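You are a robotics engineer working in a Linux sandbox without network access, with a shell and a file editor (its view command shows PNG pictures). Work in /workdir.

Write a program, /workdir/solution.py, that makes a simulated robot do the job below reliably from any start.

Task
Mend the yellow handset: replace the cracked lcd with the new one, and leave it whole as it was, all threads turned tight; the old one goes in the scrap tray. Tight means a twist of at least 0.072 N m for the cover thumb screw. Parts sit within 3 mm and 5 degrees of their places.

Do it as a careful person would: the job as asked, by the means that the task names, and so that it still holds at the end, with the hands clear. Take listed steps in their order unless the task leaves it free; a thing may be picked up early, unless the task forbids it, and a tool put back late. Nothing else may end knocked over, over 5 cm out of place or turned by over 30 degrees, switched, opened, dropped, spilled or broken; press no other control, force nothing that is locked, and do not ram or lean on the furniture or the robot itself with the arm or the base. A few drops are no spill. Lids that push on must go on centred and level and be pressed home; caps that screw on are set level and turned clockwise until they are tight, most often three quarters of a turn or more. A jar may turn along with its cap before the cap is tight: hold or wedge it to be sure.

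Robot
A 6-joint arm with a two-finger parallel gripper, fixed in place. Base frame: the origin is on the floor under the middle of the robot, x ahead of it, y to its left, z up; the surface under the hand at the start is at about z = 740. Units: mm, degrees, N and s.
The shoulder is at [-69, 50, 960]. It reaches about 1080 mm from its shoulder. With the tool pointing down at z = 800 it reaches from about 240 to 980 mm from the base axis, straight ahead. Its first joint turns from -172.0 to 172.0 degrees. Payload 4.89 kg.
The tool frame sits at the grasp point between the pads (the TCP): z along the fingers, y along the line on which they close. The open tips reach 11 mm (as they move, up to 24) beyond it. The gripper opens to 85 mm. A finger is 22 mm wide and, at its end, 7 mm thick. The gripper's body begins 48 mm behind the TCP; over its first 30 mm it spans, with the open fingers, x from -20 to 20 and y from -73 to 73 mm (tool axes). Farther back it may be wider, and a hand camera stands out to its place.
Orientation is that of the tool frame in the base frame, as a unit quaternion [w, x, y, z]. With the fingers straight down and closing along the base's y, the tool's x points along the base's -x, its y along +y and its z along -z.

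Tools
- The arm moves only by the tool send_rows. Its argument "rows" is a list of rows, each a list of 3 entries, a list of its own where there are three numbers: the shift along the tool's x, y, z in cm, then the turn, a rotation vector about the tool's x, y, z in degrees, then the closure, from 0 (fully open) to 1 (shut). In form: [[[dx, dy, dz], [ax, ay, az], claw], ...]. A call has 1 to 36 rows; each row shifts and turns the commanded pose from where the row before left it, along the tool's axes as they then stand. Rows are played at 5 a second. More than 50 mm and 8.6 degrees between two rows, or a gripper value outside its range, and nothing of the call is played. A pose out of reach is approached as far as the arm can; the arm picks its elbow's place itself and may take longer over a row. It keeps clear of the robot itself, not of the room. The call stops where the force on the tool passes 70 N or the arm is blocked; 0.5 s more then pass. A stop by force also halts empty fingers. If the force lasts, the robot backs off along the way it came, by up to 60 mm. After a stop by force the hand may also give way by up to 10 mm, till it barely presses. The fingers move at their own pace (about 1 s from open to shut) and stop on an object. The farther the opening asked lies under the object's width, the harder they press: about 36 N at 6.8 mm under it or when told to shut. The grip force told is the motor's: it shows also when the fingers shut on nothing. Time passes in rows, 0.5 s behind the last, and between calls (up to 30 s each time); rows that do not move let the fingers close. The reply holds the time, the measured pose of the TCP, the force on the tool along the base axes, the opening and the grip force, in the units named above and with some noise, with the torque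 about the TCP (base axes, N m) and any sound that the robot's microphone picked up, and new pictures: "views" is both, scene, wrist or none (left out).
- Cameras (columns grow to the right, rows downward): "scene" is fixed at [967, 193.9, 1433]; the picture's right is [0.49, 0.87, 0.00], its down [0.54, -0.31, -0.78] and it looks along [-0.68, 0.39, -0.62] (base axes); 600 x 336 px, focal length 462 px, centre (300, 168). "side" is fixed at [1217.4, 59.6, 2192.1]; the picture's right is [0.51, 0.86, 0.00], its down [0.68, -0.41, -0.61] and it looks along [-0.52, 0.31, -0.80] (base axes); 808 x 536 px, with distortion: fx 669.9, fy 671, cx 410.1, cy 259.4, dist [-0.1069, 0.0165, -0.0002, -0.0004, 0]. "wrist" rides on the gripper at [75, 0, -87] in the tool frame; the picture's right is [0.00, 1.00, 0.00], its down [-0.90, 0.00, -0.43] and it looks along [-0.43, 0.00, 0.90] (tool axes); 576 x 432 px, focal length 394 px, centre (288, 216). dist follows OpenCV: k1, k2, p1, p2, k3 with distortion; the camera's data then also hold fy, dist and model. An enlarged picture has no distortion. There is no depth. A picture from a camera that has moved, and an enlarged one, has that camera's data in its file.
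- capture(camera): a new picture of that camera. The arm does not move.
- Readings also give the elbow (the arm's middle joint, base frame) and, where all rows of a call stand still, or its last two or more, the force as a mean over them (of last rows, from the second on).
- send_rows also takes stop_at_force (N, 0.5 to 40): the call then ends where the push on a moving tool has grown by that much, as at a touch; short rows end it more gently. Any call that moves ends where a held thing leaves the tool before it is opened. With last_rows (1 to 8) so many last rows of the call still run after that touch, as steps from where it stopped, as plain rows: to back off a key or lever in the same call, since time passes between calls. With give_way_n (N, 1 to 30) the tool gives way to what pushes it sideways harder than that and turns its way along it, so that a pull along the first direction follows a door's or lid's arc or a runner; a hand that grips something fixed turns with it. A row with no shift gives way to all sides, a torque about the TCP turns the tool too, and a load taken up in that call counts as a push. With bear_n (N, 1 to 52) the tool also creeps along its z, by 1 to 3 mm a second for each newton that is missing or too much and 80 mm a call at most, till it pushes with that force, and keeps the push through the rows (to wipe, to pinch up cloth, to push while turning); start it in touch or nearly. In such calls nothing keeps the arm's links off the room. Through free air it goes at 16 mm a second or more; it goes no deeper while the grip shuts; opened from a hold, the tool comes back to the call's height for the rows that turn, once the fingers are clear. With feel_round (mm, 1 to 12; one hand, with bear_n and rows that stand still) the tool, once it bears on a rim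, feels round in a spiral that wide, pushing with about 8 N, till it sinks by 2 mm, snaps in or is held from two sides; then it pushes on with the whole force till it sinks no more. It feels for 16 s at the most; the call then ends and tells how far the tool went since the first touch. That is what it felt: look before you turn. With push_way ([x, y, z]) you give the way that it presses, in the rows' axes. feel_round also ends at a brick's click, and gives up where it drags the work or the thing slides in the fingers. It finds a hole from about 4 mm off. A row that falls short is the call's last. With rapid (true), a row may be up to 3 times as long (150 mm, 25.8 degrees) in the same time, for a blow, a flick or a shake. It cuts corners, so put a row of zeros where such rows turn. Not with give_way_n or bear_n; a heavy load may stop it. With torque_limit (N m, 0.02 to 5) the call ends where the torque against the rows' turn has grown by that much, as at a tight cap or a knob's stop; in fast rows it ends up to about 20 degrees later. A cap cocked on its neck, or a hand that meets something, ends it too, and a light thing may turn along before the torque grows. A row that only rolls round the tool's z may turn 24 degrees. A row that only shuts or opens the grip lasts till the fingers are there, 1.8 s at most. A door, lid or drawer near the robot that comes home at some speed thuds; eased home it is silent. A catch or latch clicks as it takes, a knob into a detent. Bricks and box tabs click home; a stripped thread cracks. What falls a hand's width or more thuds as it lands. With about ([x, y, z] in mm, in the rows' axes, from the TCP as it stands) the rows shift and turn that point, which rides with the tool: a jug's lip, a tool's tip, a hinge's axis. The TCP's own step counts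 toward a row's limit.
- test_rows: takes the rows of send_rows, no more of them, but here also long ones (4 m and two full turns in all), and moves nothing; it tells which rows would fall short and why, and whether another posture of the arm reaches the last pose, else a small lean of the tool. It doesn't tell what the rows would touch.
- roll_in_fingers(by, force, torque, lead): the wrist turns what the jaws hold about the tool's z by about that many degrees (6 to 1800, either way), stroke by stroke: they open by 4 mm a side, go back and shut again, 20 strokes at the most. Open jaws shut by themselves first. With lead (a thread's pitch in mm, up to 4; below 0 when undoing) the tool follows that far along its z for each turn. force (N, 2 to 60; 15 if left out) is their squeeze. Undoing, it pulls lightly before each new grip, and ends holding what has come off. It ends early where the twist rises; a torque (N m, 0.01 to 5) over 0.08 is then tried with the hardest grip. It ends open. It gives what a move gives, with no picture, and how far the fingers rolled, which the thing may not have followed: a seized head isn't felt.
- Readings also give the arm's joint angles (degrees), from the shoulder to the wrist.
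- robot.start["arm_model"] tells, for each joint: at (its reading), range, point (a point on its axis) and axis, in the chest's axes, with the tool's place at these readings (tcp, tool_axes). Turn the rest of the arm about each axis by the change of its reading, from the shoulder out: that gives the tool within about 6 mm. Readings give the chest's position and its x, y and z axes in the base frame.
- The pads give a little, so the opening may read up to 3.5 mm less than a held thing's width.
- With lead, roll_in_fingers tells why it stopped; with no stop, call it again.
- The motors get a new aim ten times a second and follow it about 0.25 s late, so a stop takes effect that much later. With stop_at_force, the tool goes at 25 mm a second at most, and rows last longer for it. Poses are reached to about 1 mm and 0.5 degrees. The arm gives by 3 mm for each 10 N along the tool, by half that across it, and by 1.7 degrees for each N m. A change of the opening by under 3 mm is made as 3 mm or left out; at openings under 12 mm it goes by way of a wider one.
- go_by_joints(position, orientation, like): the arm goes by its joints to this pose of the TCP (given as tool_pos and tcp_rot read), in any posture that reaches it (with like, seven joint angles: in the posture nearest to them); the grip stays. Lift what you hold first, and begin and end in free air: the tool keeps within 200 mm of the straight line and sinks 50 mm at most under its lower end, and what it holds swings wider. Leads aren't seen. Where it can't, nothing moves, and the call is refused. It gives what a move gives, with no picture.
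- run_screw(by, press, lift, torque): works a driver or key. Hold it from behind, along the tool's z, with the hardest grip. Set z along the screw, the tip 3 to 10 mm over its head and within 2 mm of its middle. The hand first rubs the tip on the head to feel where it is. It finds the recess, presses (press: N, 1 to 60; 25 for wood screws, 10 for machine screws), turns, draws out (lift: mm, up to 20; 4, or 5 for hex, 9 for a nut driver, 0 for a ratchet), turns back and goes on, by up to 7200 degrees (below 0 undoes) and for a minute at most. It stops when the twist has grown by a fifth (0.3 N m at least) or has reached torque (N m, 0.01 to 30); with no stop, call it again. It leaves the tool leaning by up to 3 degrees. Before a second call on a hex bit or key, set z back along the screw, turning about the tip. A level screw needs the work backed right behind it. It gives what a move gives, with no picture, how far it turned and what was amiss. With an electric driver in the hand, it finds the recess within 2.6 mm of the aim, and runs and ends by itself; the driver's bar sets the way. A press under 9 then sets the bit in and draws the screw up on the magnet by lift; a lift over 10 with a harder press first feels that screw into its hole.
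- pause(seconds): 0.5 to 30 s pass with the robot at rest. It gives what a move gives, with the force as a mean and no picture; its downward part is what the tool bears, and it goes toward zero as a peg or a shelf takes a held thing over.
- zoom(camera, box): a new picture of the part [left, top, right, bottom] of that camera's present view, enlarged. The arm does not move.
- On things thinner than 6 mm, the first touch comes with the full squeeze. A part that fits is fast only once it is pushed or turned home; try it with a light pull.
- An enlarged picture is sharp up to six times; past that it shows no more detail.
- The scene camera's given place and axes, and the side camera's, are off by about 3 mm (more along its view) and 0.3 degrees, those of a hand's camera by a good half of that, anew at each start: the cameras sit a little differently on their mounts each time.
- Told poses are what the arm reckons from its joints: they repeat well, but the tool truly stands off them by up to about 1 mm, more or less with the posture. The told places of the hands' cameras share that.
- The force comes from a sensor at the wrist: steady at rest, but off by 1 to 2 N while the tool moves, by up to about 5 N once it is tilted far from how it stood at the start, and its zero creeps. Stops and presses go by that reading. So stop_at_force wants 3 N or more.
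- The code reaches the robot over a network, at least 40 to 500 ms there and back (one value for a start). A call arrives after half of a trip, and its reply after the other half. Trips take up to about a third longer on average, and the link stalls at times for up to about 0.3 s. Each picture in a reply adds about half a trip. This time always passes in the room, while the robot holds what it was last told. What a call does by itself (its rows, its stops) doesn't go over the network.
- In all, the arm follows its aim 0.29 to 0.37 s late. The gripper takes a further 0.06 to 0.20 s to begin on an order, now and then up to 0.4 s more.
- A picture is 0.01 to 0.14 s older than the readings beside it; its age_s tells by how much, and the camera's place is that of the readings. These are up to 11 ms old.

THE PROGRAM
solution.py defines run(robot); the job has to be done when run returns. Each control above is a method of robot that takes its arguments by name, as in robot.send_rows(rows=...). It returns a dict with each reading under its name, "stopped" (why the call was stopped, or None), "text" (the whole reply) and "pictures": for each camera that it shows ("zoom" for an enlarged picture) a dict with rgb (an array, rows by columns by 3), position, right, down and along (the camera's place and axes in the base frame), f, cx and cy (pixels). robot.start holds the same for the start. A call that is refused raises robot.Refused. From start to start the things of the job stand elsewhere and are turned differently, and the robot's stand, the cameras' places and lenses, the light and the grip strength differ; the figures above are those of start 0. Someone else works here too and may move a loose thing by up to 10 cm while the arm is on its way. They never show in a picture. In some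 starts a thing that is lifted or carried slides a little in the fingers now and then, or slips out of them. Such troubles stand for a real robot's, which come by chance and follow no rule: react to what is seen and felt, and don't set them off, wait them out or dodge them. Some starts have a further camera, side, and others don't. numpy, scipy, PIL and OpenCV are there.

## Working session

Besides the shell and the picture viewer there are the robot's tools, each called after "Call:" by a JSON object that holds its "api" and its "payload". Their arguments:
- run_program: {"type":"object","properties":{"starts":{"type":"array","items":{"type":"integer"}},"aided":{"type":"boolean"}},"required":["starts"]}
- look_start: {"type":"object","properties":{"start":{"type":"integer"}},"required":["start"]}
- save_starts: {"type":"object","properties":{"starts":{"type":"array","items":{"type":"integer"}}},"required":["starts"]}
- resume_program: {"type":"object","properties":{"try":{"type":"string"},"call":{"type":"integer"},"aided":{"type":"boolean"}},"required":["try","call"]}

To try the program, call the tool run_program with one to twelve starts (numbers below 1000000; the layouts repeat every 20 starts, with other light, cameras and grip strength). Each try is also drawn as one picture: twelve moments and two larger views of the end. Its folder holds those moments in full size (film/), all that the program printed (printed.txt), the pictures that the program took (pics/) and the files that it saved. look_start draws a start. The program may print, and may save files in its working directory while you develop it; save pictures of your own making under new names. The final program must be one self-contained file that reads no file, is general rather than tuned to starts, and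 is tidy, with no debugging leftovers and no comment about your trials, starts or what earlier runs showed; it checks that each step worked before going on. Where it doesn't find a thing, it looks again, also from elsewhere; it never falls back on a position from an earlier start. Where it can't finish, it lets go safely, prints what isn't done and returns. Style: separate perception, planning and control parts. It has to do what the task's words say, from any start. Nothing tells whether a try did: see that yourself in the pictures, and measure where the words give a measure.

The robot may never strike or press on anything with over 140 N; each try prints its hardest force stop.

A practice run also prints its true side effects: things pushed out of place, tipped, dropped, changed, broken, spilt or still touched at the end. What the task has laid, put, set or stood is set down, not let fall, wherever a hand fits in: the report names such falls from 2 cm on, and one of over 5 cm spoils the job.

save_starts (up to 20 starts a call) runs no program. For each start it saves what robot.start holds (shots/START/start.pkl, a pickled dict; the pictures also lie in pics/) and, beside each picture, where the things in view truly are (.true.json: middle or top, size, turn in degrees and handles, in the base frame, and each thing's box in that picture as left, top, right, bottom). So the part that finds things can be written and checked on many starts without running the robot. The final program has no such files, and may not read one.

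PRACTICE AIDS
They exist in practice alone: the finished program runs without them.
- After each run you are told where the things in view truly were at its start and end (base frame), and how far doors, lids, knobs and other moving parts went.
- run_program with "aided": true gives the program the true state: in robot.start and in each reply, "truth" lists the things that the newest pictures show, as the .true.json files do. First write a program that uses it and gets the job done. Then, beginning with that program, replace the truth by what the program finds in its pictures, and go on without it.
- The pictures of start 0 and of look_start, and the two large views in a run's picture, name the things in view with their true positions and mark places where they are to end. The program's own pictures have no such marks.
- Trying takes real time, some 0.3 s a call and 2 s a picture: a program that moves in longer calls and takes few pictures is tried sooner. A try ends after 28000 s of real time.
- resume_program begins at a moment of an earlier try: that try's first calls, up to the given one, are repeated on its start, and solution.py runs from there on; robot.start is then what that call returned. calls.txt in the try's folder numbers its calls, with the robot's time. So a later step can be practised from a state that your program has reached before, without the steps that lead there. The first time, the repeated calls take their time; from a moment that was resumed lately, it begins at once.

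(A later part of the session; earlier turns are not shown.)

View /workdir/dev/m_scene0.png

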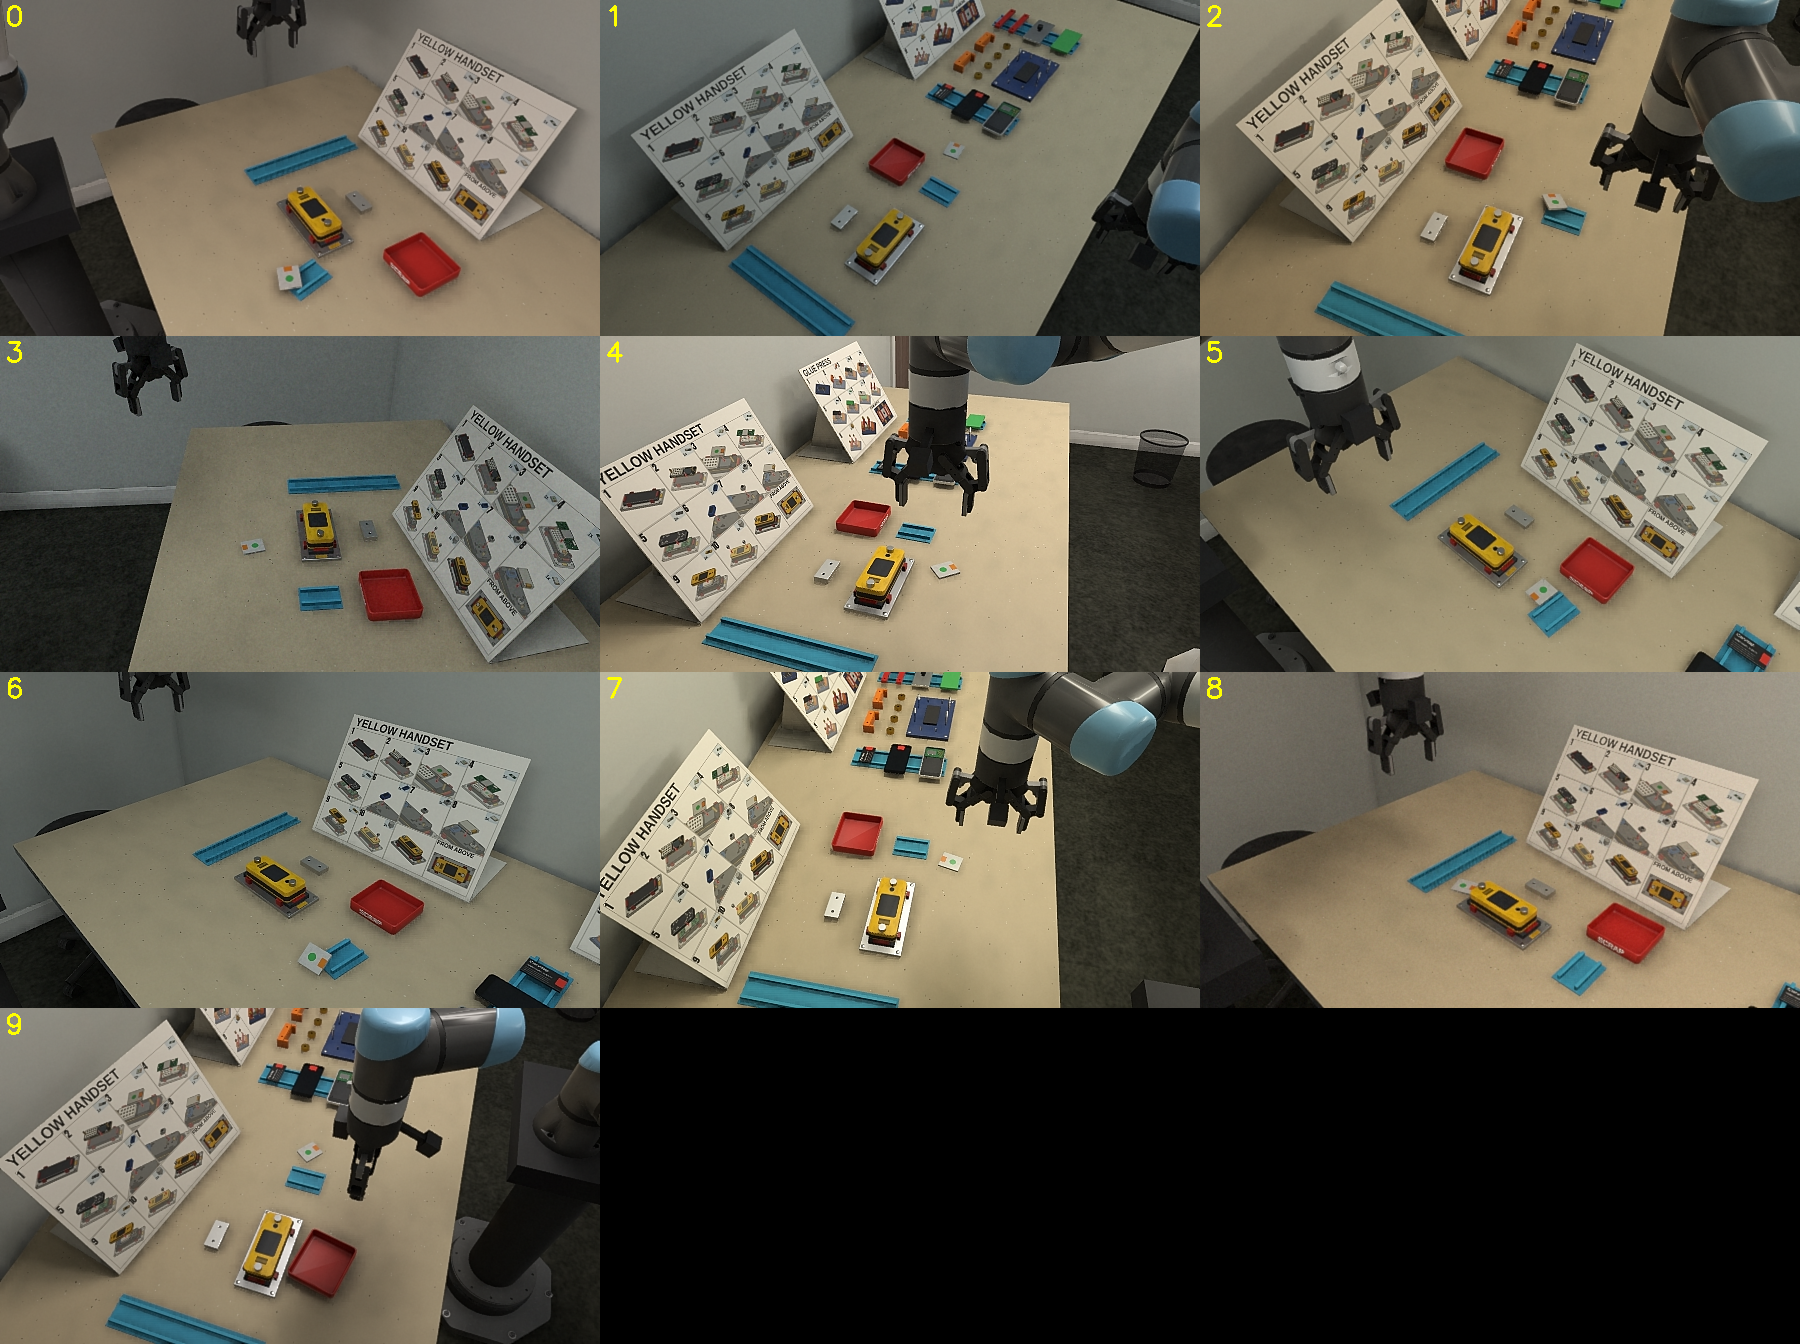

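View /workdir/dev/m_scene1.png

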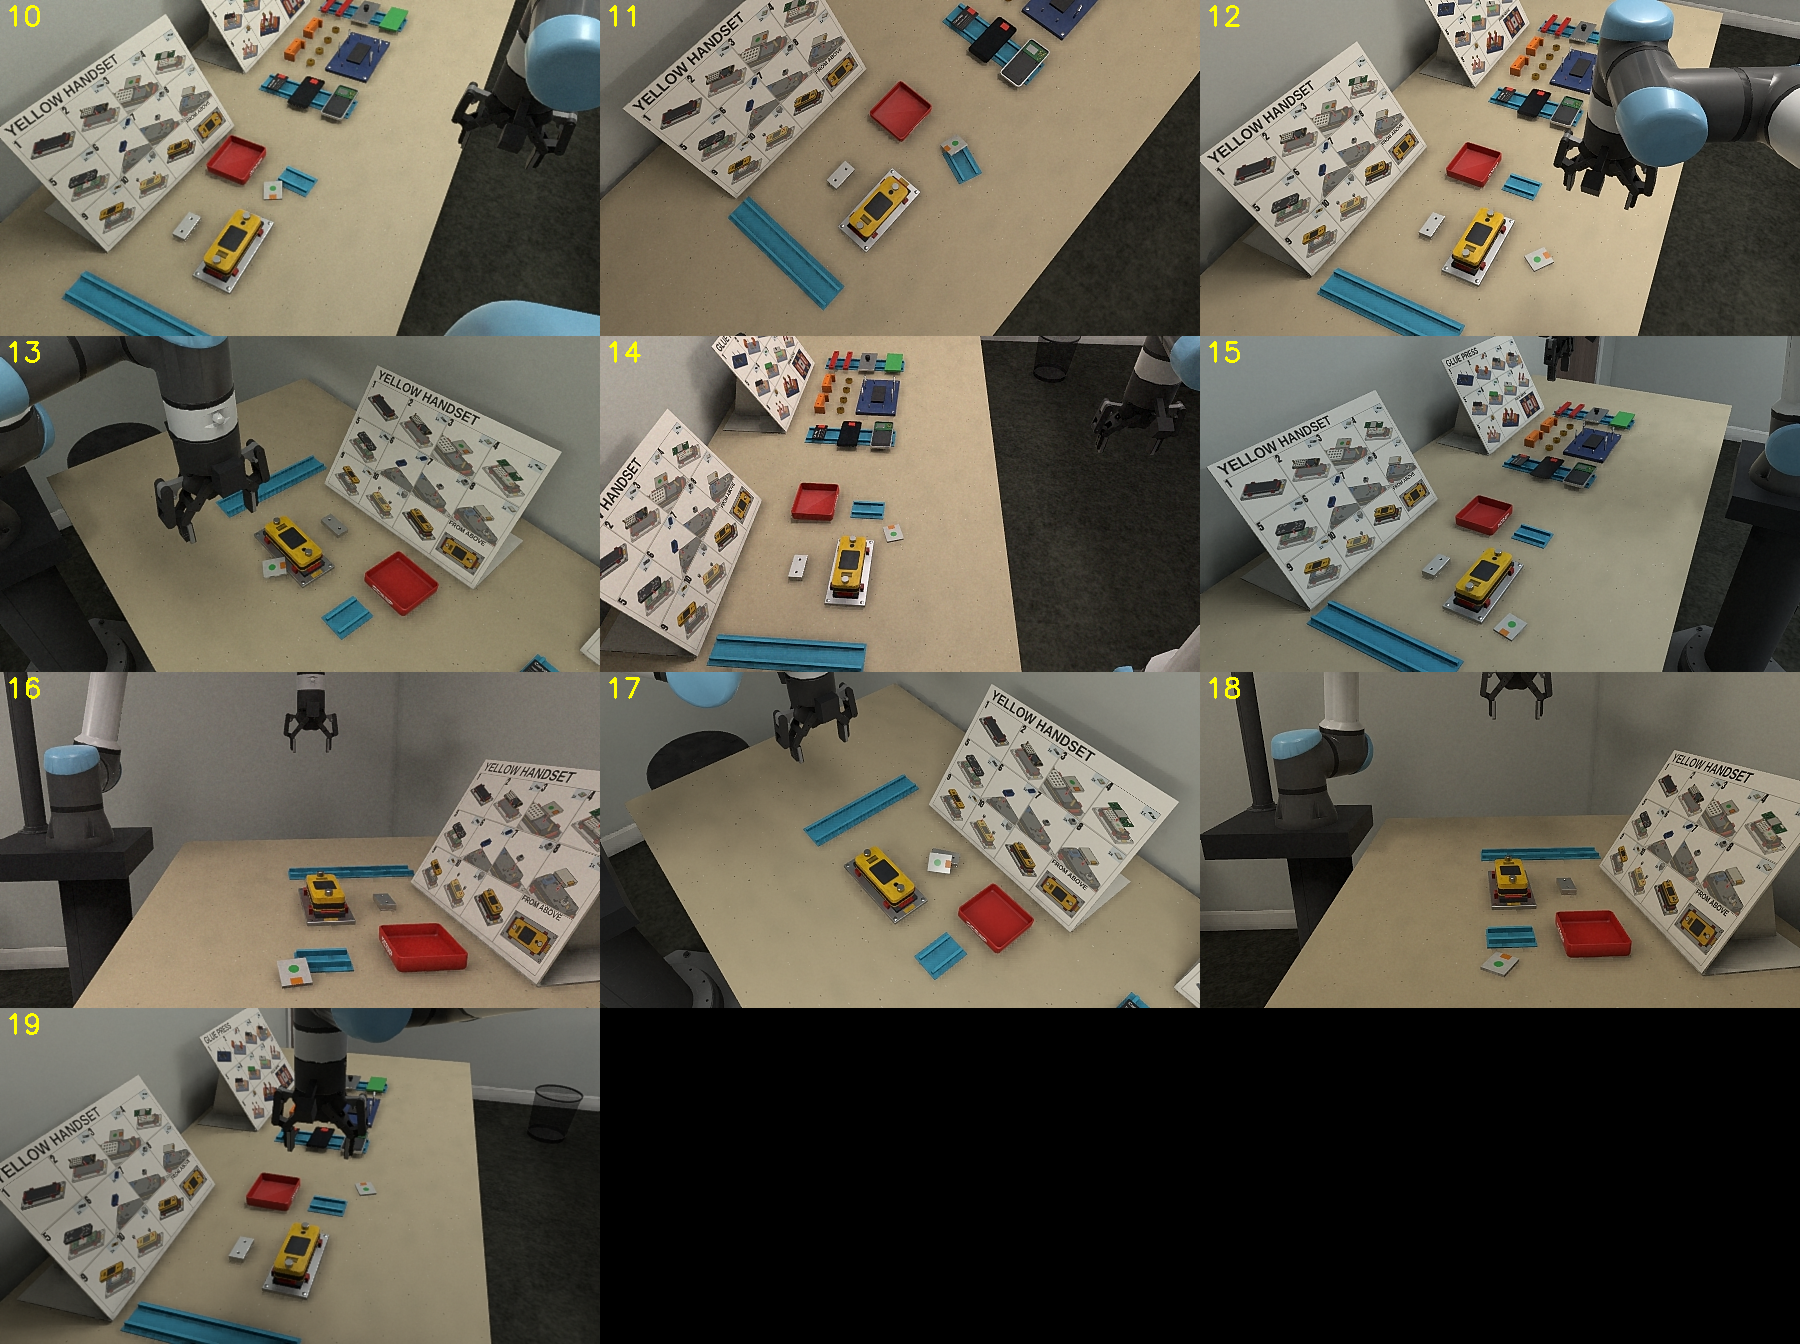

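```bash
cd /workdir; cat > dev/base.py <<'E'
import numpy as np, cv2, pickle
from scipy.spatial.transform import Rotation as Rot

def quat_R(q): return Rot.from_quat([q[1],q[2],q[3],q[0]]).as_matrix()
def R_quat(R):
    q=Rot.from_matrix(R).as_quat(); return [float(q[3]),float(q[0]),float(q[1]),float(q[2])]
def Rz(a): return Rot.from_euler('z',a,degrees=True).as_matrix()
R0=np.diag([-1.,1,-1])
def down(yaw,pitch=0): return Rz(yaw)@R0@Rot.from_euler('y',pitch,degrees=True).as_matrix()
class Arm:
    def __init__(s,robot):
        s.r=robot; s.take(robot.start); s.claw=0.0; s.n=0
    def take(s,rep):
        s.rep=rep; s.p=np.array(rep['tool_pos'],float); s.R=quat_R(rep['tcp_rot']); return rep
    def rows_to(s,p,R,step=40,astep=8,claw=None,p0=None,R0_=None):
        p0=s.p if p0 is None else p0; Ra=s.R if R0_ is None else R0_
        rv=Rot.from_matrix(Ra.T@R).as_rotvec(); d=np.array(p,float)-p0
        n=int(max(1,np.ceil(np.linalg.norm(d)/step),np.ceil(np.degrees(np.linalg.norm(rv))/astep)))
        rows=[]; Rc=Ra.copy()
        for i in range(n):
            rows.append([(Rc.T@d/n/10).tolist(),np.degrees(rv/n).tolist(),s.claw if claw is None else claw])
            Rc=Rc@Rot.from_rotvec(rv/n).as_matrix()
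        return rows
    def move(s,p,R=None,step=40,astep=8,claw=None,tag='',**kw):
        R=s.R if R is None else R
        if claw is not None: s.claw=claw
        rows=s.rows_to(p,R,step,astep)
        while rows:
            rep=s.take(s.r.send_rows(rows=rows[:36],**kw)); rows=rows[36:]
            if rep['stopped']: break
        s.log(tag or 'move',p)
        return rep
    def log(s,tag,p=None):
        r=s.rep
        print(f"{tag}: t={r['t']} pos={r['tool_pos']} want={None if p is None else np.round(p,1).tolist()} rot={r['tcp_rot']} F={r['wrist_force']} T={r['torque']} gap={r['finger_gap']} ff={r['finger_force']} stop={r['stopped']}")
        extra=[l for l in r['text'].split('\n') if not l.startswith(('t:','tool_pos','tcp_rot','wrist_force','torque:','finger_','elbow','chest','joint'))]
        if extra: print('    ',' | '.join(extra))
    def grip(s,claw,n=2,tag='grip'):
        s.claw=claw
        s.take(s.r.send_rows(rows=[[[0,0,0],[0,0,0],claw]]*n)); s.log(tag)
    def cap(s,name,cam='wrist'):
        rep=s.r.capture(camera=cam); pic=rep['pictures'][cam]; s.save(name,pic,rep); return pic
    def zoom(s,name,box,cam='wrist'):
        rep=s.r.zoom(camera=cam,box=[int(b) for b in box]); pic=rep['pictures']['zoom']; s.save(name,pic,rep); return pic
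    def save(s,name,pic,rep):
        cv2.imwrite(f'x_{name}.png',pic['rgb'][:,:,::-1])
        pickle.dump({'pic':pic,'rep':{k:v for k,v in rep.items() if k!='pictures'}},open(f'x_{name}.pkl','wb'))
E
cat > dev/e1.py <<'E'
def run(robot):
    a=Arm(robot)
    print(robot.start.get('truth'))
    # leaflet view: camera looks along +y, down
    R=down(90,-25)
    print(R, R@np.array([-.43,0,.9]))
    a.move([390,680,1060],R)
    a.move([390,680,1060],R)
    pic=a.cap('leaf')
    print({k:v for k,v in pic.items() if k!='rgb'})
    for i,(x,y) in enumerate([(0,0),(192,0),(384,0),(0,144),(192,144),(384,144),(0,288),(192,288),(384,288)]):
        z=a.zoom(f'leaf{i}',[x,y,x+192,y+144])
    print({k:(v if k!='rgb' else v.shape) for k,v in z.items()})
    a.move([390,555,950],down(0))
    a.move([380,555,860],down(0))
    a.cap('hs')
    a.zoom('hsz',[144,50,432,266])
E
cat dev/base.py dev/e1.py > solution.py
```

```text
(no output)
```

Call:
{"api": "run_program", "payload": {"starts": [0], "aided": true}}

```text
start 0: the program ran to its end; ended at 10 s after 16 calls; force stops 0; side effects: none; picture: runs/002_start0/film.png
truly, at the start (base frame, mm): new lcd middle [498.0, 438.0, 754.0], turned 159.0 degrees; handset chassis middle [390.0, 555.0, 768.0], turned 0.0 degrees; handset back cover middle [390.0, 555.0, 778.0], turned 0.0 degrees; handset front cover middle [390.0, 555.0, 770.0], turned 0.0 degrees; cover thumb screw middle [334.0, 555.0, 784.0], turned 0.0 degrees; cover thumb screw middle [443.0, 555.0, 784.0], turned 0.0 degrees; scrap top [590.0, 670.0, 744.0], turned 0.0 degrees; parts rest middle [190.0, 645.0, 746.0], turned 0.0 degrees; screw stand middle [390.0, 670.0, 746.0], turned 0.0 degrees; leaflet middle [390.0, 914.0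, 873.0], turned 0.0 degrees
truly, at the end (base frame, mm): new lcd middle [498.0, 438.0, 754.0], turned 159.0 degrees; handset chassis middle [390.0, 555.0, 768.0], turned 0.0 degrees; handset back cover middle [390.0, 555.0, 778.0], turned 0.0 degrees; handset front cover middle [390.0, 555.0, 770.0], turned 0.0 degrees; cover thumb screw middle [334.0, 555.0, 784.0], turned 0.0 degrees; cover thumb screw middle [443.0, 555.0, 784.0], turned 0.0 degrees; scrap top [590.0, 670.0, 744.0], turned 0.0 degrees; screw stand middle [390.0, 670.0, 746.0], turned 0.0 degrees; parts rest middle [508.0, 469.0, 746.0], turned 11.0 degrees; parts rest middle [190.0, 645.0, 746.0], turned 0.0 degrees; scrap tray middle [590.0, 670.0, 752.0], turned 0.0 degrees; leaflet middle [390.0, 914.0, 873.0], turned 0.0 degrees
.0, 14.0], 'yaw': 0.0, 'tilt': 0, 'foot_top_z': [761.0, 775.0]}, {'name': 'handset back cover', 'centre': [390.0, 555.0, 778.0], 'size': [132.0, 56.0, 11.0], 'yaw': 0.0, 'tilt': 0, 'foot_top_z': [772.0, 783.0]}, {'name': 'handset front cover', 'centre': [390.0, 555.0, 770.0], 'size': [132.0, 56.0, 23.0], 'yaw': 0.0, 'tilt': 0, 'foot_top_z': [758.0, 781.0]}, {'name': 'cover thumb screw', 'centre': [334.0, 555.0, 784.0], 'size': [15.0, 15.0, 16.0], 'yaw': 0.0, 'tilt': 0, 'foot_top_z': [776.0, 792.0]}, {'name': 'cover thumb screw', 'centre': [443.0, 555.0, 784.0], 'size': [15.0, 15.0, 16.0], 'yaw': 0.0, 'tilt': 0, 'foot_top_z': [776.0, 792.0]}, {'name': 'scrap', 'top': [590.0, 670.0, 744.0], 'size': [104.0, 94.0], 'yaw': 0.0}, {'name': 'parts rest', 'centre': [190.0, 645.0, 746.0], 'size': [64.0, 290.0, 12.0], 'yaw': 0.0, 'tilt': 0, 'foot_top_z': [740.0, 752.0]}, {'name': 'screw stand', 'centre': [390.0, 670.0, 746.0], 'size': [60.0, 30.0, 12.0], 'yaw': 0.0, 'tilt': 0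, 'foot_top_z': [740.0, 752.0]}, {'name': 'leaflet', 'centre': [390.0, 914.0, 873.0], 'size': [420.0, 193.0, 265.0], 'yaw': 0.0, 'tilt': 0, 'foot_top_z': [740.0, 1005.0]}]
[[-2.01240755e-16 -1.00000000e+00  9.38401050e-17]
 [-9.06307787e-01  2.22044605e-16  4.22618262e-01]
 [-4.22618262e-01  0.00000000e+00 -9.06307787e-01]] [ 1.70989619e-16  7.70068784e-01 -6.33951156e-01]
move: t=3.2 pos=[389.5, 679.1, 1059.6] want=[390, 680, 1060] rot=[0.154, -0.689, 0.691, 0.155] F=[-0.8, 0.5, -0.5] T=[-0.09, -0.16, -0.09] gap=85.1 ff=0.0 stop=None
move: t=4.1 pos=[390.0, 680.6, 1059.6] want=[390, 680, 1060] rot=[-0.154, 0.691, -0.69, -0.151] F=[-0.5, 0.7, -0.6] T=[-0.07, -0.14, -0.07] gap=85.1 ff=0.0 stop=None
{'position': array([ 389.1,  574.6, 1107.6]), 'right': array([-1.0e+00, -2.0e-04, -5.7e-03]), 'down': array([-0.0045,  0.6385,  0.7697]), 'along': array([ 0.0034,  0.7697, -0.6384]), 'f': 394.4, 'cx': 288.0, 'cy': 216.0, 'age_s': 0.032}
{'position': array([ 389.1,  574.6, 1107.7]), 'right': array([-1.0e+00, -1.0e-04, -5.5e-03]), 'down': array([-0.0043,  0.6383,  0.7698]), 'along': array([ 0.0034,  0.7699, -0.6383]), 'f': 1183.2, 'cx': -288.0, 'cy': -216.0, 'age_s': 0.043, 'rgb': (432, 576, 3)}
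move: t=8.1 pos=[389.8, 555.1, 951.5] want=[390, 555, 950] rot=[0.001, -0.001, 1.0, 0.001] F=[0.0, 0.0, 0.1] T=[0.02, 0.0, -0.01] gap=85.1 ff=0.0 stop=None
move: t=9.4 pos=[380.0, 555.0, 860.1] want=[380, 555, 860] rot=[-0.001, -0.002, 1.0, -0.003] F=[0.3, 0.3, 0.1] T=[-0.03, 0.04, 0.01] gap=85.1 ff=0.1 stop=None
```

```bash
cd /workdir; ls . runs/002_start0 runs/002_start0/*/; cat runs/002_start0/calls.txt | cut -c1-200
```

```text
.:
dev
pics
runs
shots
solution.py
start0

runs/002_start0:
calls.txt
film
film.png
pics
printed.txt
solution.py
x_hs.pkl
x_hs.png
x_hsz.pkl
x_hsz.png
x_leaf.pkl
x_leaf.png
x_leaf0.pkl
x_leaf0.png
x_leaf1.pkl
x_leaf1.png
x_leaf2.pkl
x_leaf2.png
x_leaf3.pkl
x_leaf3.png
x_leaf4.pkl
x_leaf4.png
x_leaf5.pkl
x_leaf5.png
x_leaf6.pkl
x_leaf6.png
x_leaf7.pkl
x_leaf7.png
x_leaf8.pkl
x_leaf8.png

runs/002_start0/film/:
00_0s.png
01_0s.png
02_0s.png
03_5s.png
04_5s.png
05_5s.png
06_5s.png
07_5s.png
08_5s.png
09_10s.png
10_10s.png
11_10s.png

runs/002_start0/pics/:
000_scene.json
000_scene.png
000_side.json
000_side.png
000_wrist.json
000_wrist.png
003_wrist.json
003_wrist.png
004_zoom.json
004_zoom.png
005_zoom.json
005_zoom.png
006_zoom.json
006_zoom.png
007_zoom.json
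007_zoom.png
008_zoom.json
008_zoom.png
009_zoom.json
009_zoom.png
010_zoom.json
010_zoom.png
011_zoom.json
011_zoom.png
012_zoom.json
012_zoom.png
016_wrist.json
016_wrist.png
017_zoom.json
017_zoom.png
1 3.2 s send_rows
2 4.1 s send_rows
3 4.1 s capture
4 4.2 s zoom
5 4.3 s zoom
6 4.4 s zoom
7 4.5 s zoom
8 4.6 s zoom
9 4.7 s zoom
10 4.8 s zoom
11 4.9 s zoom
12 5.0 s zoom
13 8.1 s send_rows
14 9.4 s send_rows
15 9.5 s capture
16 9.6 s zoom
```

```bash
cd /workdir; python3 -c "
import cv2,numpy as np
d='runs/002_start0/'
ims=[cv2.imread(d+f'x_leaf{i}.png') for i in range(9)]
m=np.vstack([np.hstack(ims[i*3:i*3+3]) for i in range(3)])
cv2.imwrite('dev/leaf.png',m[::-1,::-1])
cv2.imwrite('dev/hs.png',np.hstack([cv2.imread(d+'x_hs.png'),cv2.imread(d+'x_hsz.png')]))
"
```

```text
(no output)
```

View /workdir/dev/leaf.png

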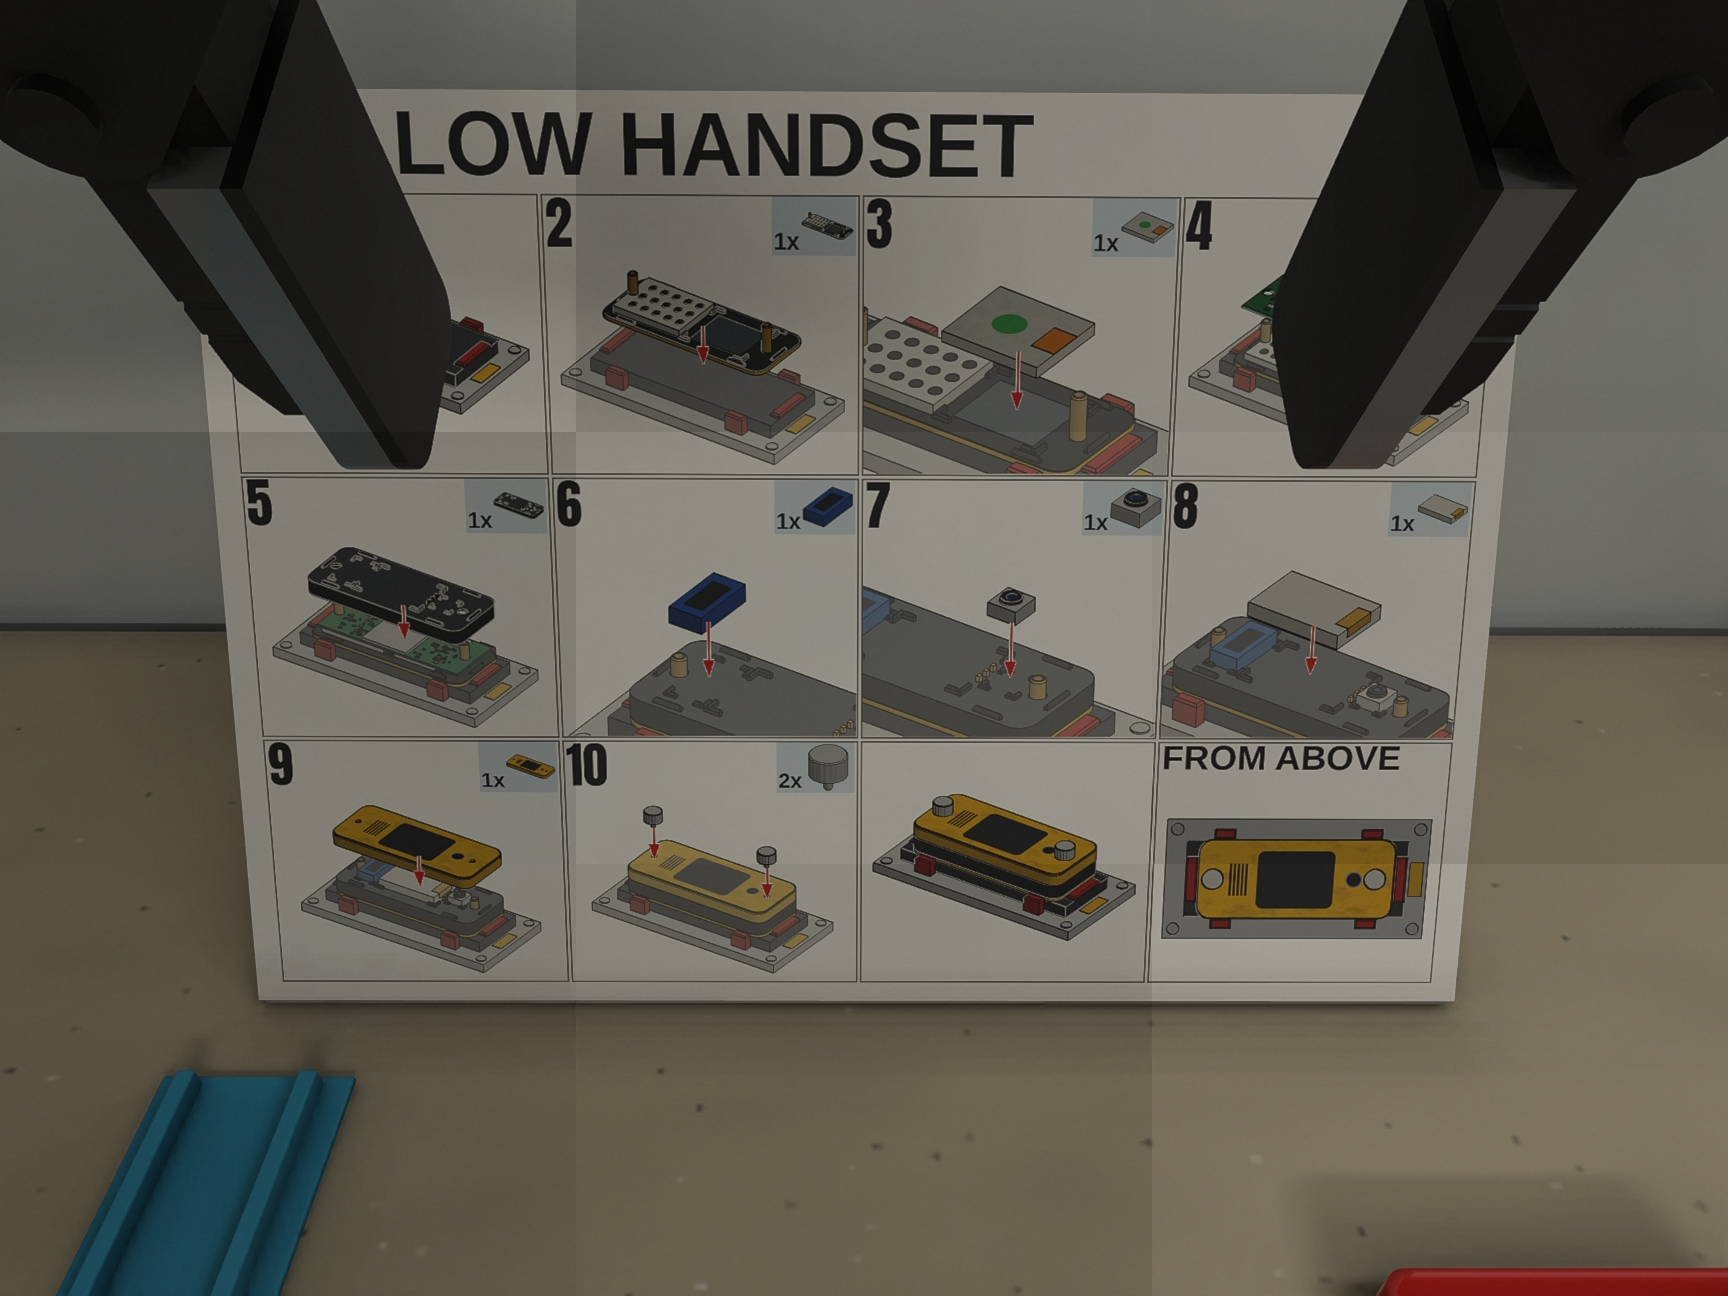

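View /workdir/dev/hs.png

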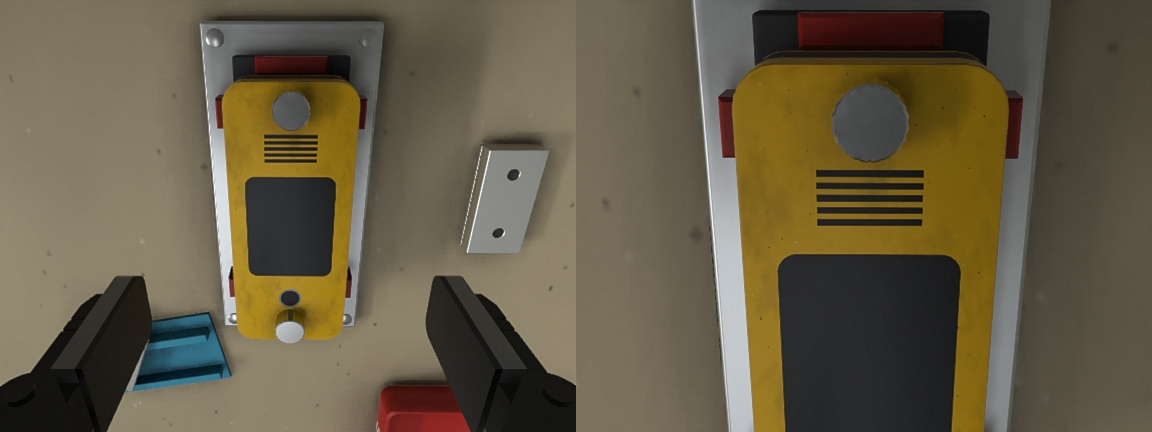

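```bash
cd /workdir; cat > dev/e1.py <<'E'
def proj(pic,P):
    d=np.array(P,float)-pic['position']; z=d@pic['along']
    return np.array([pic['cx']+pic['f']*(d@pic['right'])/z, pic['cy']+pic['f']*(d@pic['down'])/z])
def zoom_at(a,name,pic,P,w):
    u,v=proj(pic,P); h=w*3/4
    u=np.clip(u,w/2,576-w/2); v=np.clip(v,h/2,432-h/2)
    return a.zoom(name,[u-w/2,v-h/2,u+w/2,v+h/2])
def run(robot):
    a=Arm(robot)
    R=down(90,-25)
    a.move([390,700,1110],R)
    pic=a.cap('leaf')
    for i,x in enumerate([240,340,440,540]):
        zoom_at(a,f'p{i}',pic,[x,925,920],110)
    for i,x in enumerate([240,340,440,540]):
        zoom_at(a,f'p{i+4}',pic,[x,885,850],110)
    # side views of the handset
    a.move([390,500,1000],down(90,-25))
    a.move([390,490,830],down(90,-35))
    pic=a.cap('side')
    zoom_at(a,'s0',pic,[350,527,768],192)
    zoom_at(a,'s1',pic,[430,527,768],192)
    a.move([300,555,950],down(0,-35))
    a.move([290,555,830],down(0,-35))
    pic=a.cap('end')
    zoom_at(a,'s2',pic,[330,555,772],192)
E
cat dev/base.py dev/e1.py > solution.py
```

```text
(no output)
```

Call:
{"api": "run_program", "payload": {"starts": [0]}}

```text
start 0: the program ran to its end; ended at 12 s after 19 calls; force stops 0; side effects: none; picture: runs/003_start0/film.png
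truly, at the start (base frame, mm): new lcd middle [498.0, 438.0, 754.0], turned 159.0 degrees; handset chassis middle [390.0, 555.0, 768.0], turned 0.0 degrees; handset back cover middle [390.0, 555.0, 778.0], turned 0.0 degrees; handset front cover middle [390.0, 555.0, 770.0], turned 0.0 degrees; cover thumb screw middle [334.0, 555.0, 784.0], turned 0.0 degrees; cover thumb screw middle [443.0, 555.0, 784.0], turned 0.0 degrees; scrap top [590.0, 670.0, 744.0], turned 0.0 degrees; parts rest middle [190.0, 645.0, 746.0], turned 0.0 degrees; screw stand middle [390.0, 670.0, 746.0], turned 0.0 degrees; leaflet middle [390.0, 914.0, 873.0], turned 0.0 degrees
truly, at the end (base frame, mm): new lcd middle [498.0, 438.0, 754.0], turned 159.0 degrees; handset chassis middle [390.0, 555.0, 768.0], turned 0.0 degrees; handset back cover middle [390.0, 555.0, 778.0], turned 0.0 degrees; handset front cover middle [390.0, 555.0, 770.0], turned 0.0 degrees; cover thumb screw middle [334.0, 555.0, 784.0], turned 0.0 degrees; cover thumb screw middle [443.0, 555.0, 784.0], turned 0.0 degrees; scrap top [590.0, 670.0, 744.0], turned 0.0 degrees; parts rest middle [190.0, 645.0, 746.0], turned 0.0 degrees; screw stand middle [390.0, 670.0, 746.0], turned 0.0 degrees; parts rest middle [508.0, 469.0, 746.0], turned 11.0 degrees; scrap tray middle [590.0, 670.0, 752.0], turned 0.0 degrees; leaflet middle [390.0, 914.0, 873.0], turned 0.0 degrees
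move: t=3.1 pos=[389.7, 700.0, 1109.9] want=[390, 700, 1110] rot=[0.153, -0.69, 0.691, 0.152] F=[-0.4, 0.6, -0.3] T=[-0.1, -0.12, -0.06] gap=85.1 ff=0.0 stop=None
move: t=5.9 pos=[390.6, 500.2, 999.9] want=[390, 500, 1000] rot=[-0.155, 0.691, -0.689, -0.155] F=[-0.4, 0.4, -1.0] T=[-0.03, -0.12, -0.07] gap=85.1 ff=0.0 stop=None
move: t=7.6 pos=[389.4, 490.1, 830.7] want=[390, 490, 830] rot=[0.21, -0.675, 0.675, 0.213] F=[-0.3, 0.0, -0.9] T=[0.02, -0.12, -0.07] gap=85.1 ff=0.1 stop=None
move: t=10.9 pos=[299.6, 554.9, 948.9] want=[300, 555, 950] rot=[0.302, 0.002, 0.953, 0.001] F=[-0.9, 0.1, -0.9] T=[0.04, -0.22, -0.01] gap=85.1 ff=0.0 stop=None
move: t=12.2 pos=[290.0, 555.0, 830.2] want=[290, 555, 830] rot=[0.302, 0.001, 0.953, 0.0] F=[-0.7, 0.7, -0.3] T=[-0.04, -0.13, -0.03] gap=85.1 ff=0.0 stop=None
```

```bash
cd /workdir; cat > dev/mont.py <<'E'
import cv2,numpy as np,sys
# mont.py out cols [opts] files...
out=sys.argv[1]; cols=int(sys.argv[2]); fs=sys.argv[3:]
flip='-f' in fs; gam='-g' in fs; half='-h' in fs; fs=[f for f in fs if f not in('-f','-g','-h')]
ims=[]
for f in fs:
    im=cv2.imread(f)
    if im is None: im=np.zeros((432,576,3),np.uint8)
    if flip: im=im[::-1,::-1].copy()
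    if gam: im=(255*(im/255.)**0.6).astype(np.uint8)
    im=cv2.resize(im,(384,288) if half else (576,432),interpolation=cv2.INTER_AREA)
    cv2.putText(im,f.split('/')[-1][:-4],(3,14),0,0.45,(0,255,255),1)
    ims.append(im)
while len(ims)%cols: ims.append(np.zeros_like(ims[0]))
cv2.imwrite(out,np.vstack([np.hstack(ims[i:i+cols]) for i in range(0,len(ims),cols)]))
E
d=runs/003_start0; python3 dev/mont.py dev/a.png 3 -f -g $d/x_p{1,2,3,4,6,7}.png $d/x_s{0,1,2}.png
```

```text
(no output)
```

View /workdir/dev/a.png

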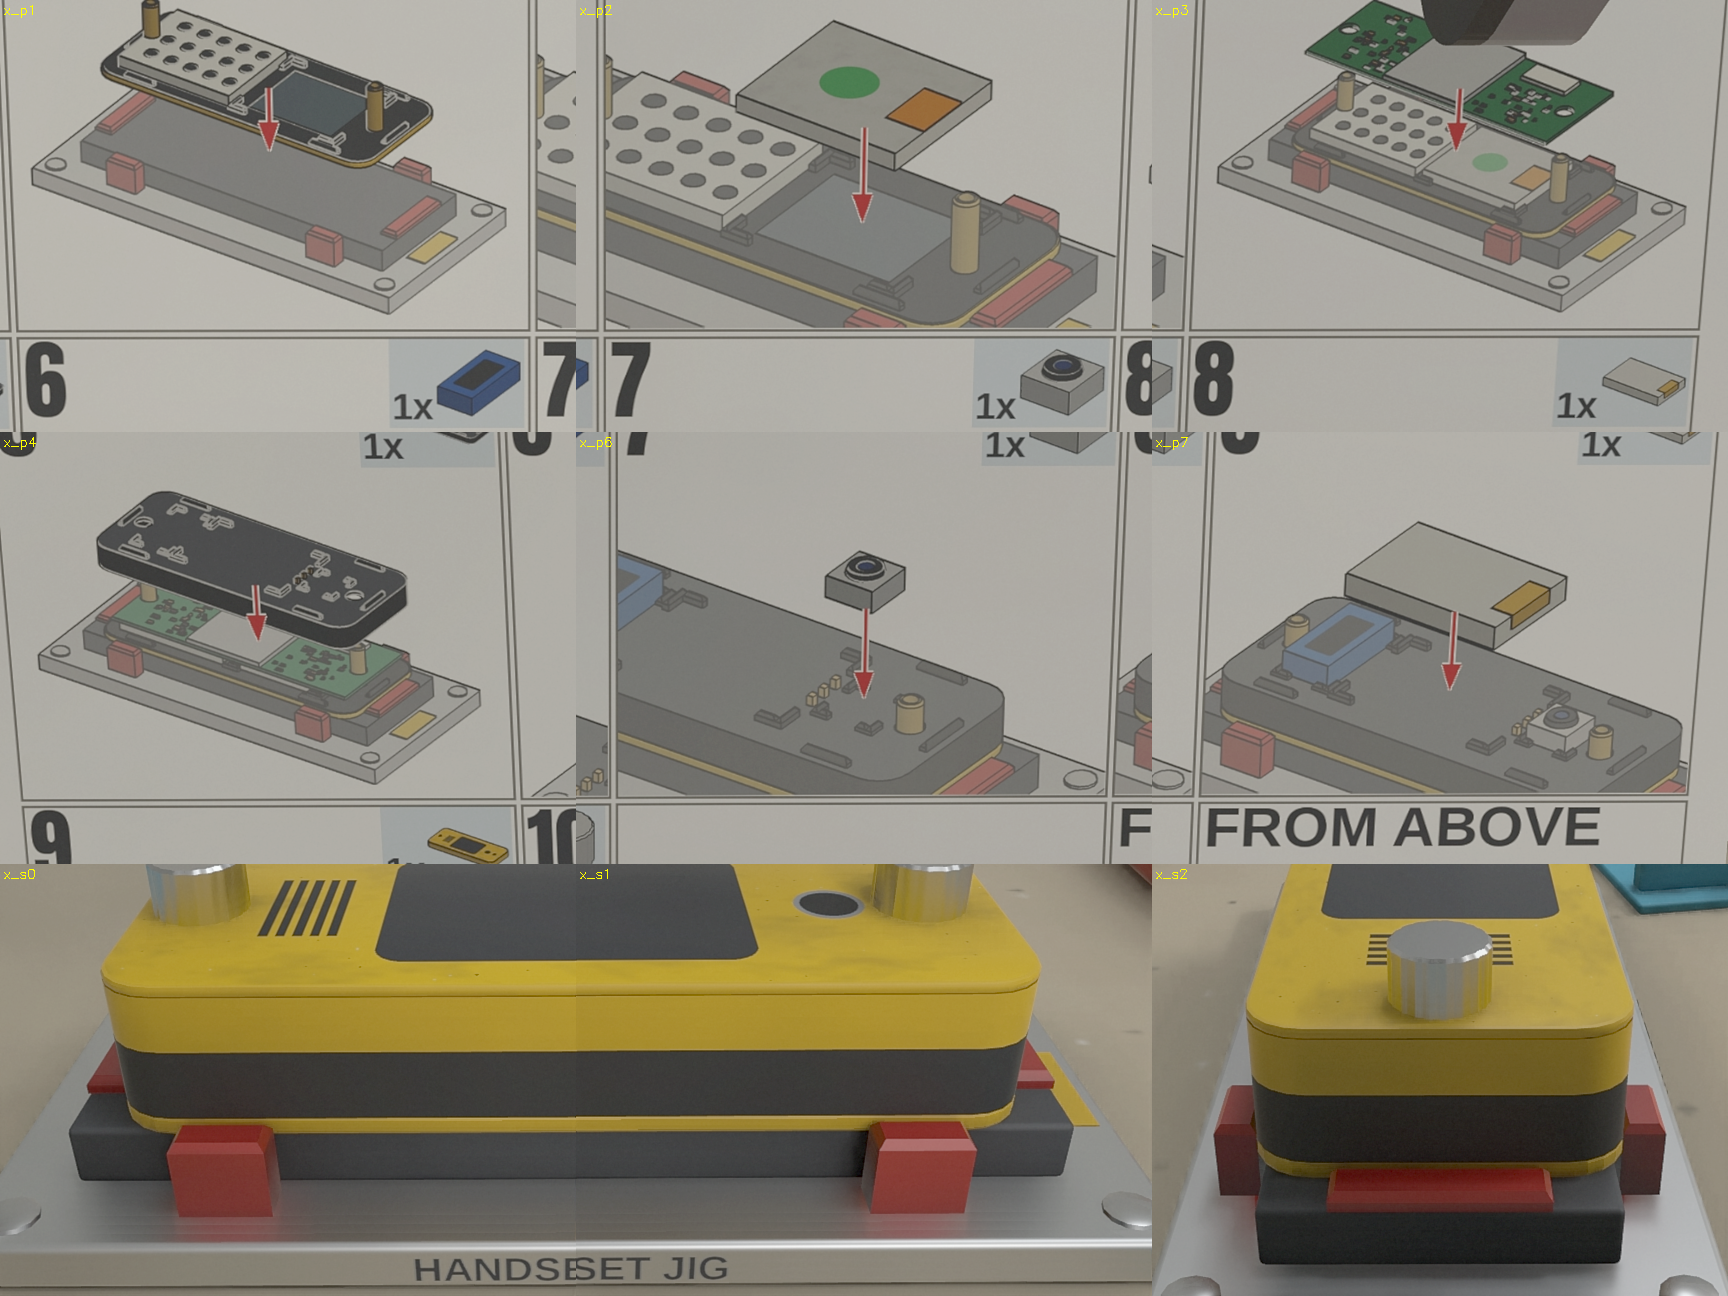

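```bash
cd /workdir; cat >> dev/base.py <<'E'
def proj(pic,P):
    d=np.array(P,float)-pic['position']; z=d@pic['along']
    return np.array([pic['cx']+pic['f']*(d@pic['right'])/z, pic['cy']+pic['f']*(d@pic['down'])/z])
def zoom_at(a,name,pic,P,w):
    u,v=proj(pic,P); h=w*3/4
    u=np.clip(u,w/2,576-w/2); v=np.clip(v,h/2,432-h/2)
    return a.zoom(name,[u-w/2,v-h/2,u+w/2,v+h/2])
def cl(gap): return float(np.clip(1-gap/85,0,1))
E
cat > dev/e1.py <<'E'
def run(robot):
    a=Arm(robot)
    a.move([300,430,850],down(0))
    for i in range(4):
        a.take(robot.send_rows(rows=[[[0,0,0],[0,0,0],0]]*2)); a.log('still')
    for i in range(4):
        a.take(robot.send_rows(rows=[[[0.03,0,0],[0,0,0],0]]*1)); a.log('small')
    for g in [85,70,56,40,25,15,0]:
        a.move([300,430,772],down(0),claw=cl(g)); a.grip(cl(g),4,tag=f'g{g}')
        a.move([300,430,745],down(0),step=1,stop_at_force=3,tag='touch')
        a.take(robot.pause(seconds=0.5)); a.log('pause')
E
cat dev/base.py dev/e1.py > solution.py
```

```text
(no output)
```

Call:
{"api": "run_program", "payload": {"starts": [0], "aided": true}}

```text
start 0: the program ran to its end; ended at 62 s after 37 calls; force stops 0; side effects: none; picture: runs/004_start0/film.png
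truly, at the start (base frame, mm): new lcd middle [498.0, 438.0, 754.0], turned 159.0 degrees; handset chassis middle [390.0, 555.0, 768.0], turned 0.0 degrees; handset back cover middle [390.0, 555.0, 778.0], turned 0.0 degrees; handset front cover middle [390.0, 555.0, 770.0], turned 0.0 degrees; cover thumb screw middle [334.0, 555.0, 784.0], turned 0.0 degrees; cover thumb screw middle [443.0, 555.0, 784.0], turned 0.0 degrees; scrap top [590.0, 670.0, 744.0], turned 0.0 degrees; parts rest middle [190.0, 645.0, 746.0], turned 0.0 degrees; screw stand middle [390.0, 670.0, 746.0], turned 0.0 degrees; leaflet middle [390.0, 914.0, 873.0], turned 0.0 degrees
truly, at the end (base frame, mm): new lcd middle [498.0, 438.0, 754.0], turned 159.0 degrees; handset chassis middle [390.0, 555.0, 768.0], turned 0.0 degrees; handset back cover middle [390.0, 555.0, 778.0], turned 0.0 degrees; handset front cover middle [390.0, 555.0, 770.0], turned 0.0 degrees; cover thumb screw middle [334.0, 555.0, 784.0], turned 0.0 degrees; cover thumb screw middle [443.0, 555.0, 784.0], turned 0.0 degrees; scrap top [590.0, 670.0, 744.0], turned 0.0 degrees; parts rest middle [508.0, 469.0, 746.0], turned 11.0 degrees; parts rest middle [190.0, 645.0, 746.0], turned 0.0 degrees; screw stand middle [390.0, 670.0, 746.0], turned 0.0 degrees; scrap tray middle [590.0, 670.0, 752.0], turned 0.0 degrees
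, 1.0] T=[0.02, -0.01, 0.03] gap=25.3 ff=0.0 stop=stopped in row 10: the force on the tool changed by as much as was asked; the commanded pose now lies on the row's line, as far along as the tool got
     stopped in row 10: the force on the tool changed by as much as was asked; the commanded pose now lies on the row's line, as far along as the tool got
pause: t=48.4 pos=[299.4, 430.0, 763.9] want=None rot=[-0.001, 0.0, 1.0, -0.002] F=[-0.4, -0.2, 0.9] T=[0.05, -0.04, 0.04] gap=25.3 ff=0.0 stop=None
     mean force: [-0.41, -0.22, 0.9]
move: t=49.9 pos=[300.0, 429.9, 772.1] want=[300, 430, 772] rot=[0.002, 0.0, 1.0, 0.002] F=[0.2, 1.0, -0.1] T=[-0.11, 0.03, 0.01] gap=15.2 ff=0.2 stop=None
g15: t=51.3 pos=[300.0, 429.9, 772.1] want=None rot=[0.002, 0.0, 1.0, 0.002] F=[0.0, 0.8, -0.2] T=[-0.1, 0.01, 0.0] gap=15.2 ff=0.0 stop=None
     mean force: [0.08, 0.84, 0.03]
touch: t=53.9 pos=[300.2, 430.0, 764.5] want=[300, 430, 745] rot=[0.001, 0.0, 1.0, 0.002] F=[-0.3, 0.3, 1.1] T=[-0.03, -0.08, 0.01] gap=15.2 ff=0.0 stop=stopped in row 10: the force on the tool changed by as much as was asked; the commanded pose now lies on the row's line, as far along as the tool got
     stopped in row 10: the force on the tool changed by as much as was asked; the commanded pose now lies on the row's line, as far along as the tool got
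pause: t=55.0 pos=[300.2, 430.0, 764.5] want=None rot=[0.002, 0.0, 1.0, 0.002] F=[-0.2, 0.3, 1.0] T=[-0.03, -0.05, 0.02] gap=15.2 ff=0.0 stop=None
     mean force: [-0.2, 0.33, 0.99]
move: t=56.5 pos=[300.3, 430.0, 771.4] want=[300, 430, 772] rot=[-0.001, 0.0, 1.0, -0.002] F=[-0.3, 0.3, 0.3] T=[-0.05, -0.04, 0.0] gap=0.0 ff=26.7 stop=None
g0: t=58.0 pos=[300.3, 430.0, 771.4] want=None rot=[-0.001, 0.0, 1.0, -0.002] F=[-0.2, 0.3, 0.2] T=[-0.03, -0.03, 0.0] gap=0.0 ff=26.5 stop=None
     mean force: [-0.2, 0.37, 0.24]
touch: t=60.6 pos=[300.2, 430.1, 764.1] want=[300, 430, 745] rot=[-0.001, 0.0, 1.0, -0.002] F=[-0.6, 0.1, 0.6] T=[0.01, -0.14, 0.02] gap=0.0 ff=26.6 stop=stopped in row 10: the force on the tool changed by as much as was asked; the commanded pose now lies on the row's line, as far along as the tool got
     stopped in row 10: the force on the tool changed by as much as was asked; the commanded pose now lies on the row's line, as far along as the tool got
pause: t=61.7 pos=[300.2, 430.1, 764.1] want=None rot=[-0.001, 0.0, 1.0, -0.002] F=[-0.6, -0.3, 0.4] T=[0.03, -0.1, 0.01] gap=0.0 ff=26.2 stop=None
     mean force: [-0.64, -0.19, 0.59]
```

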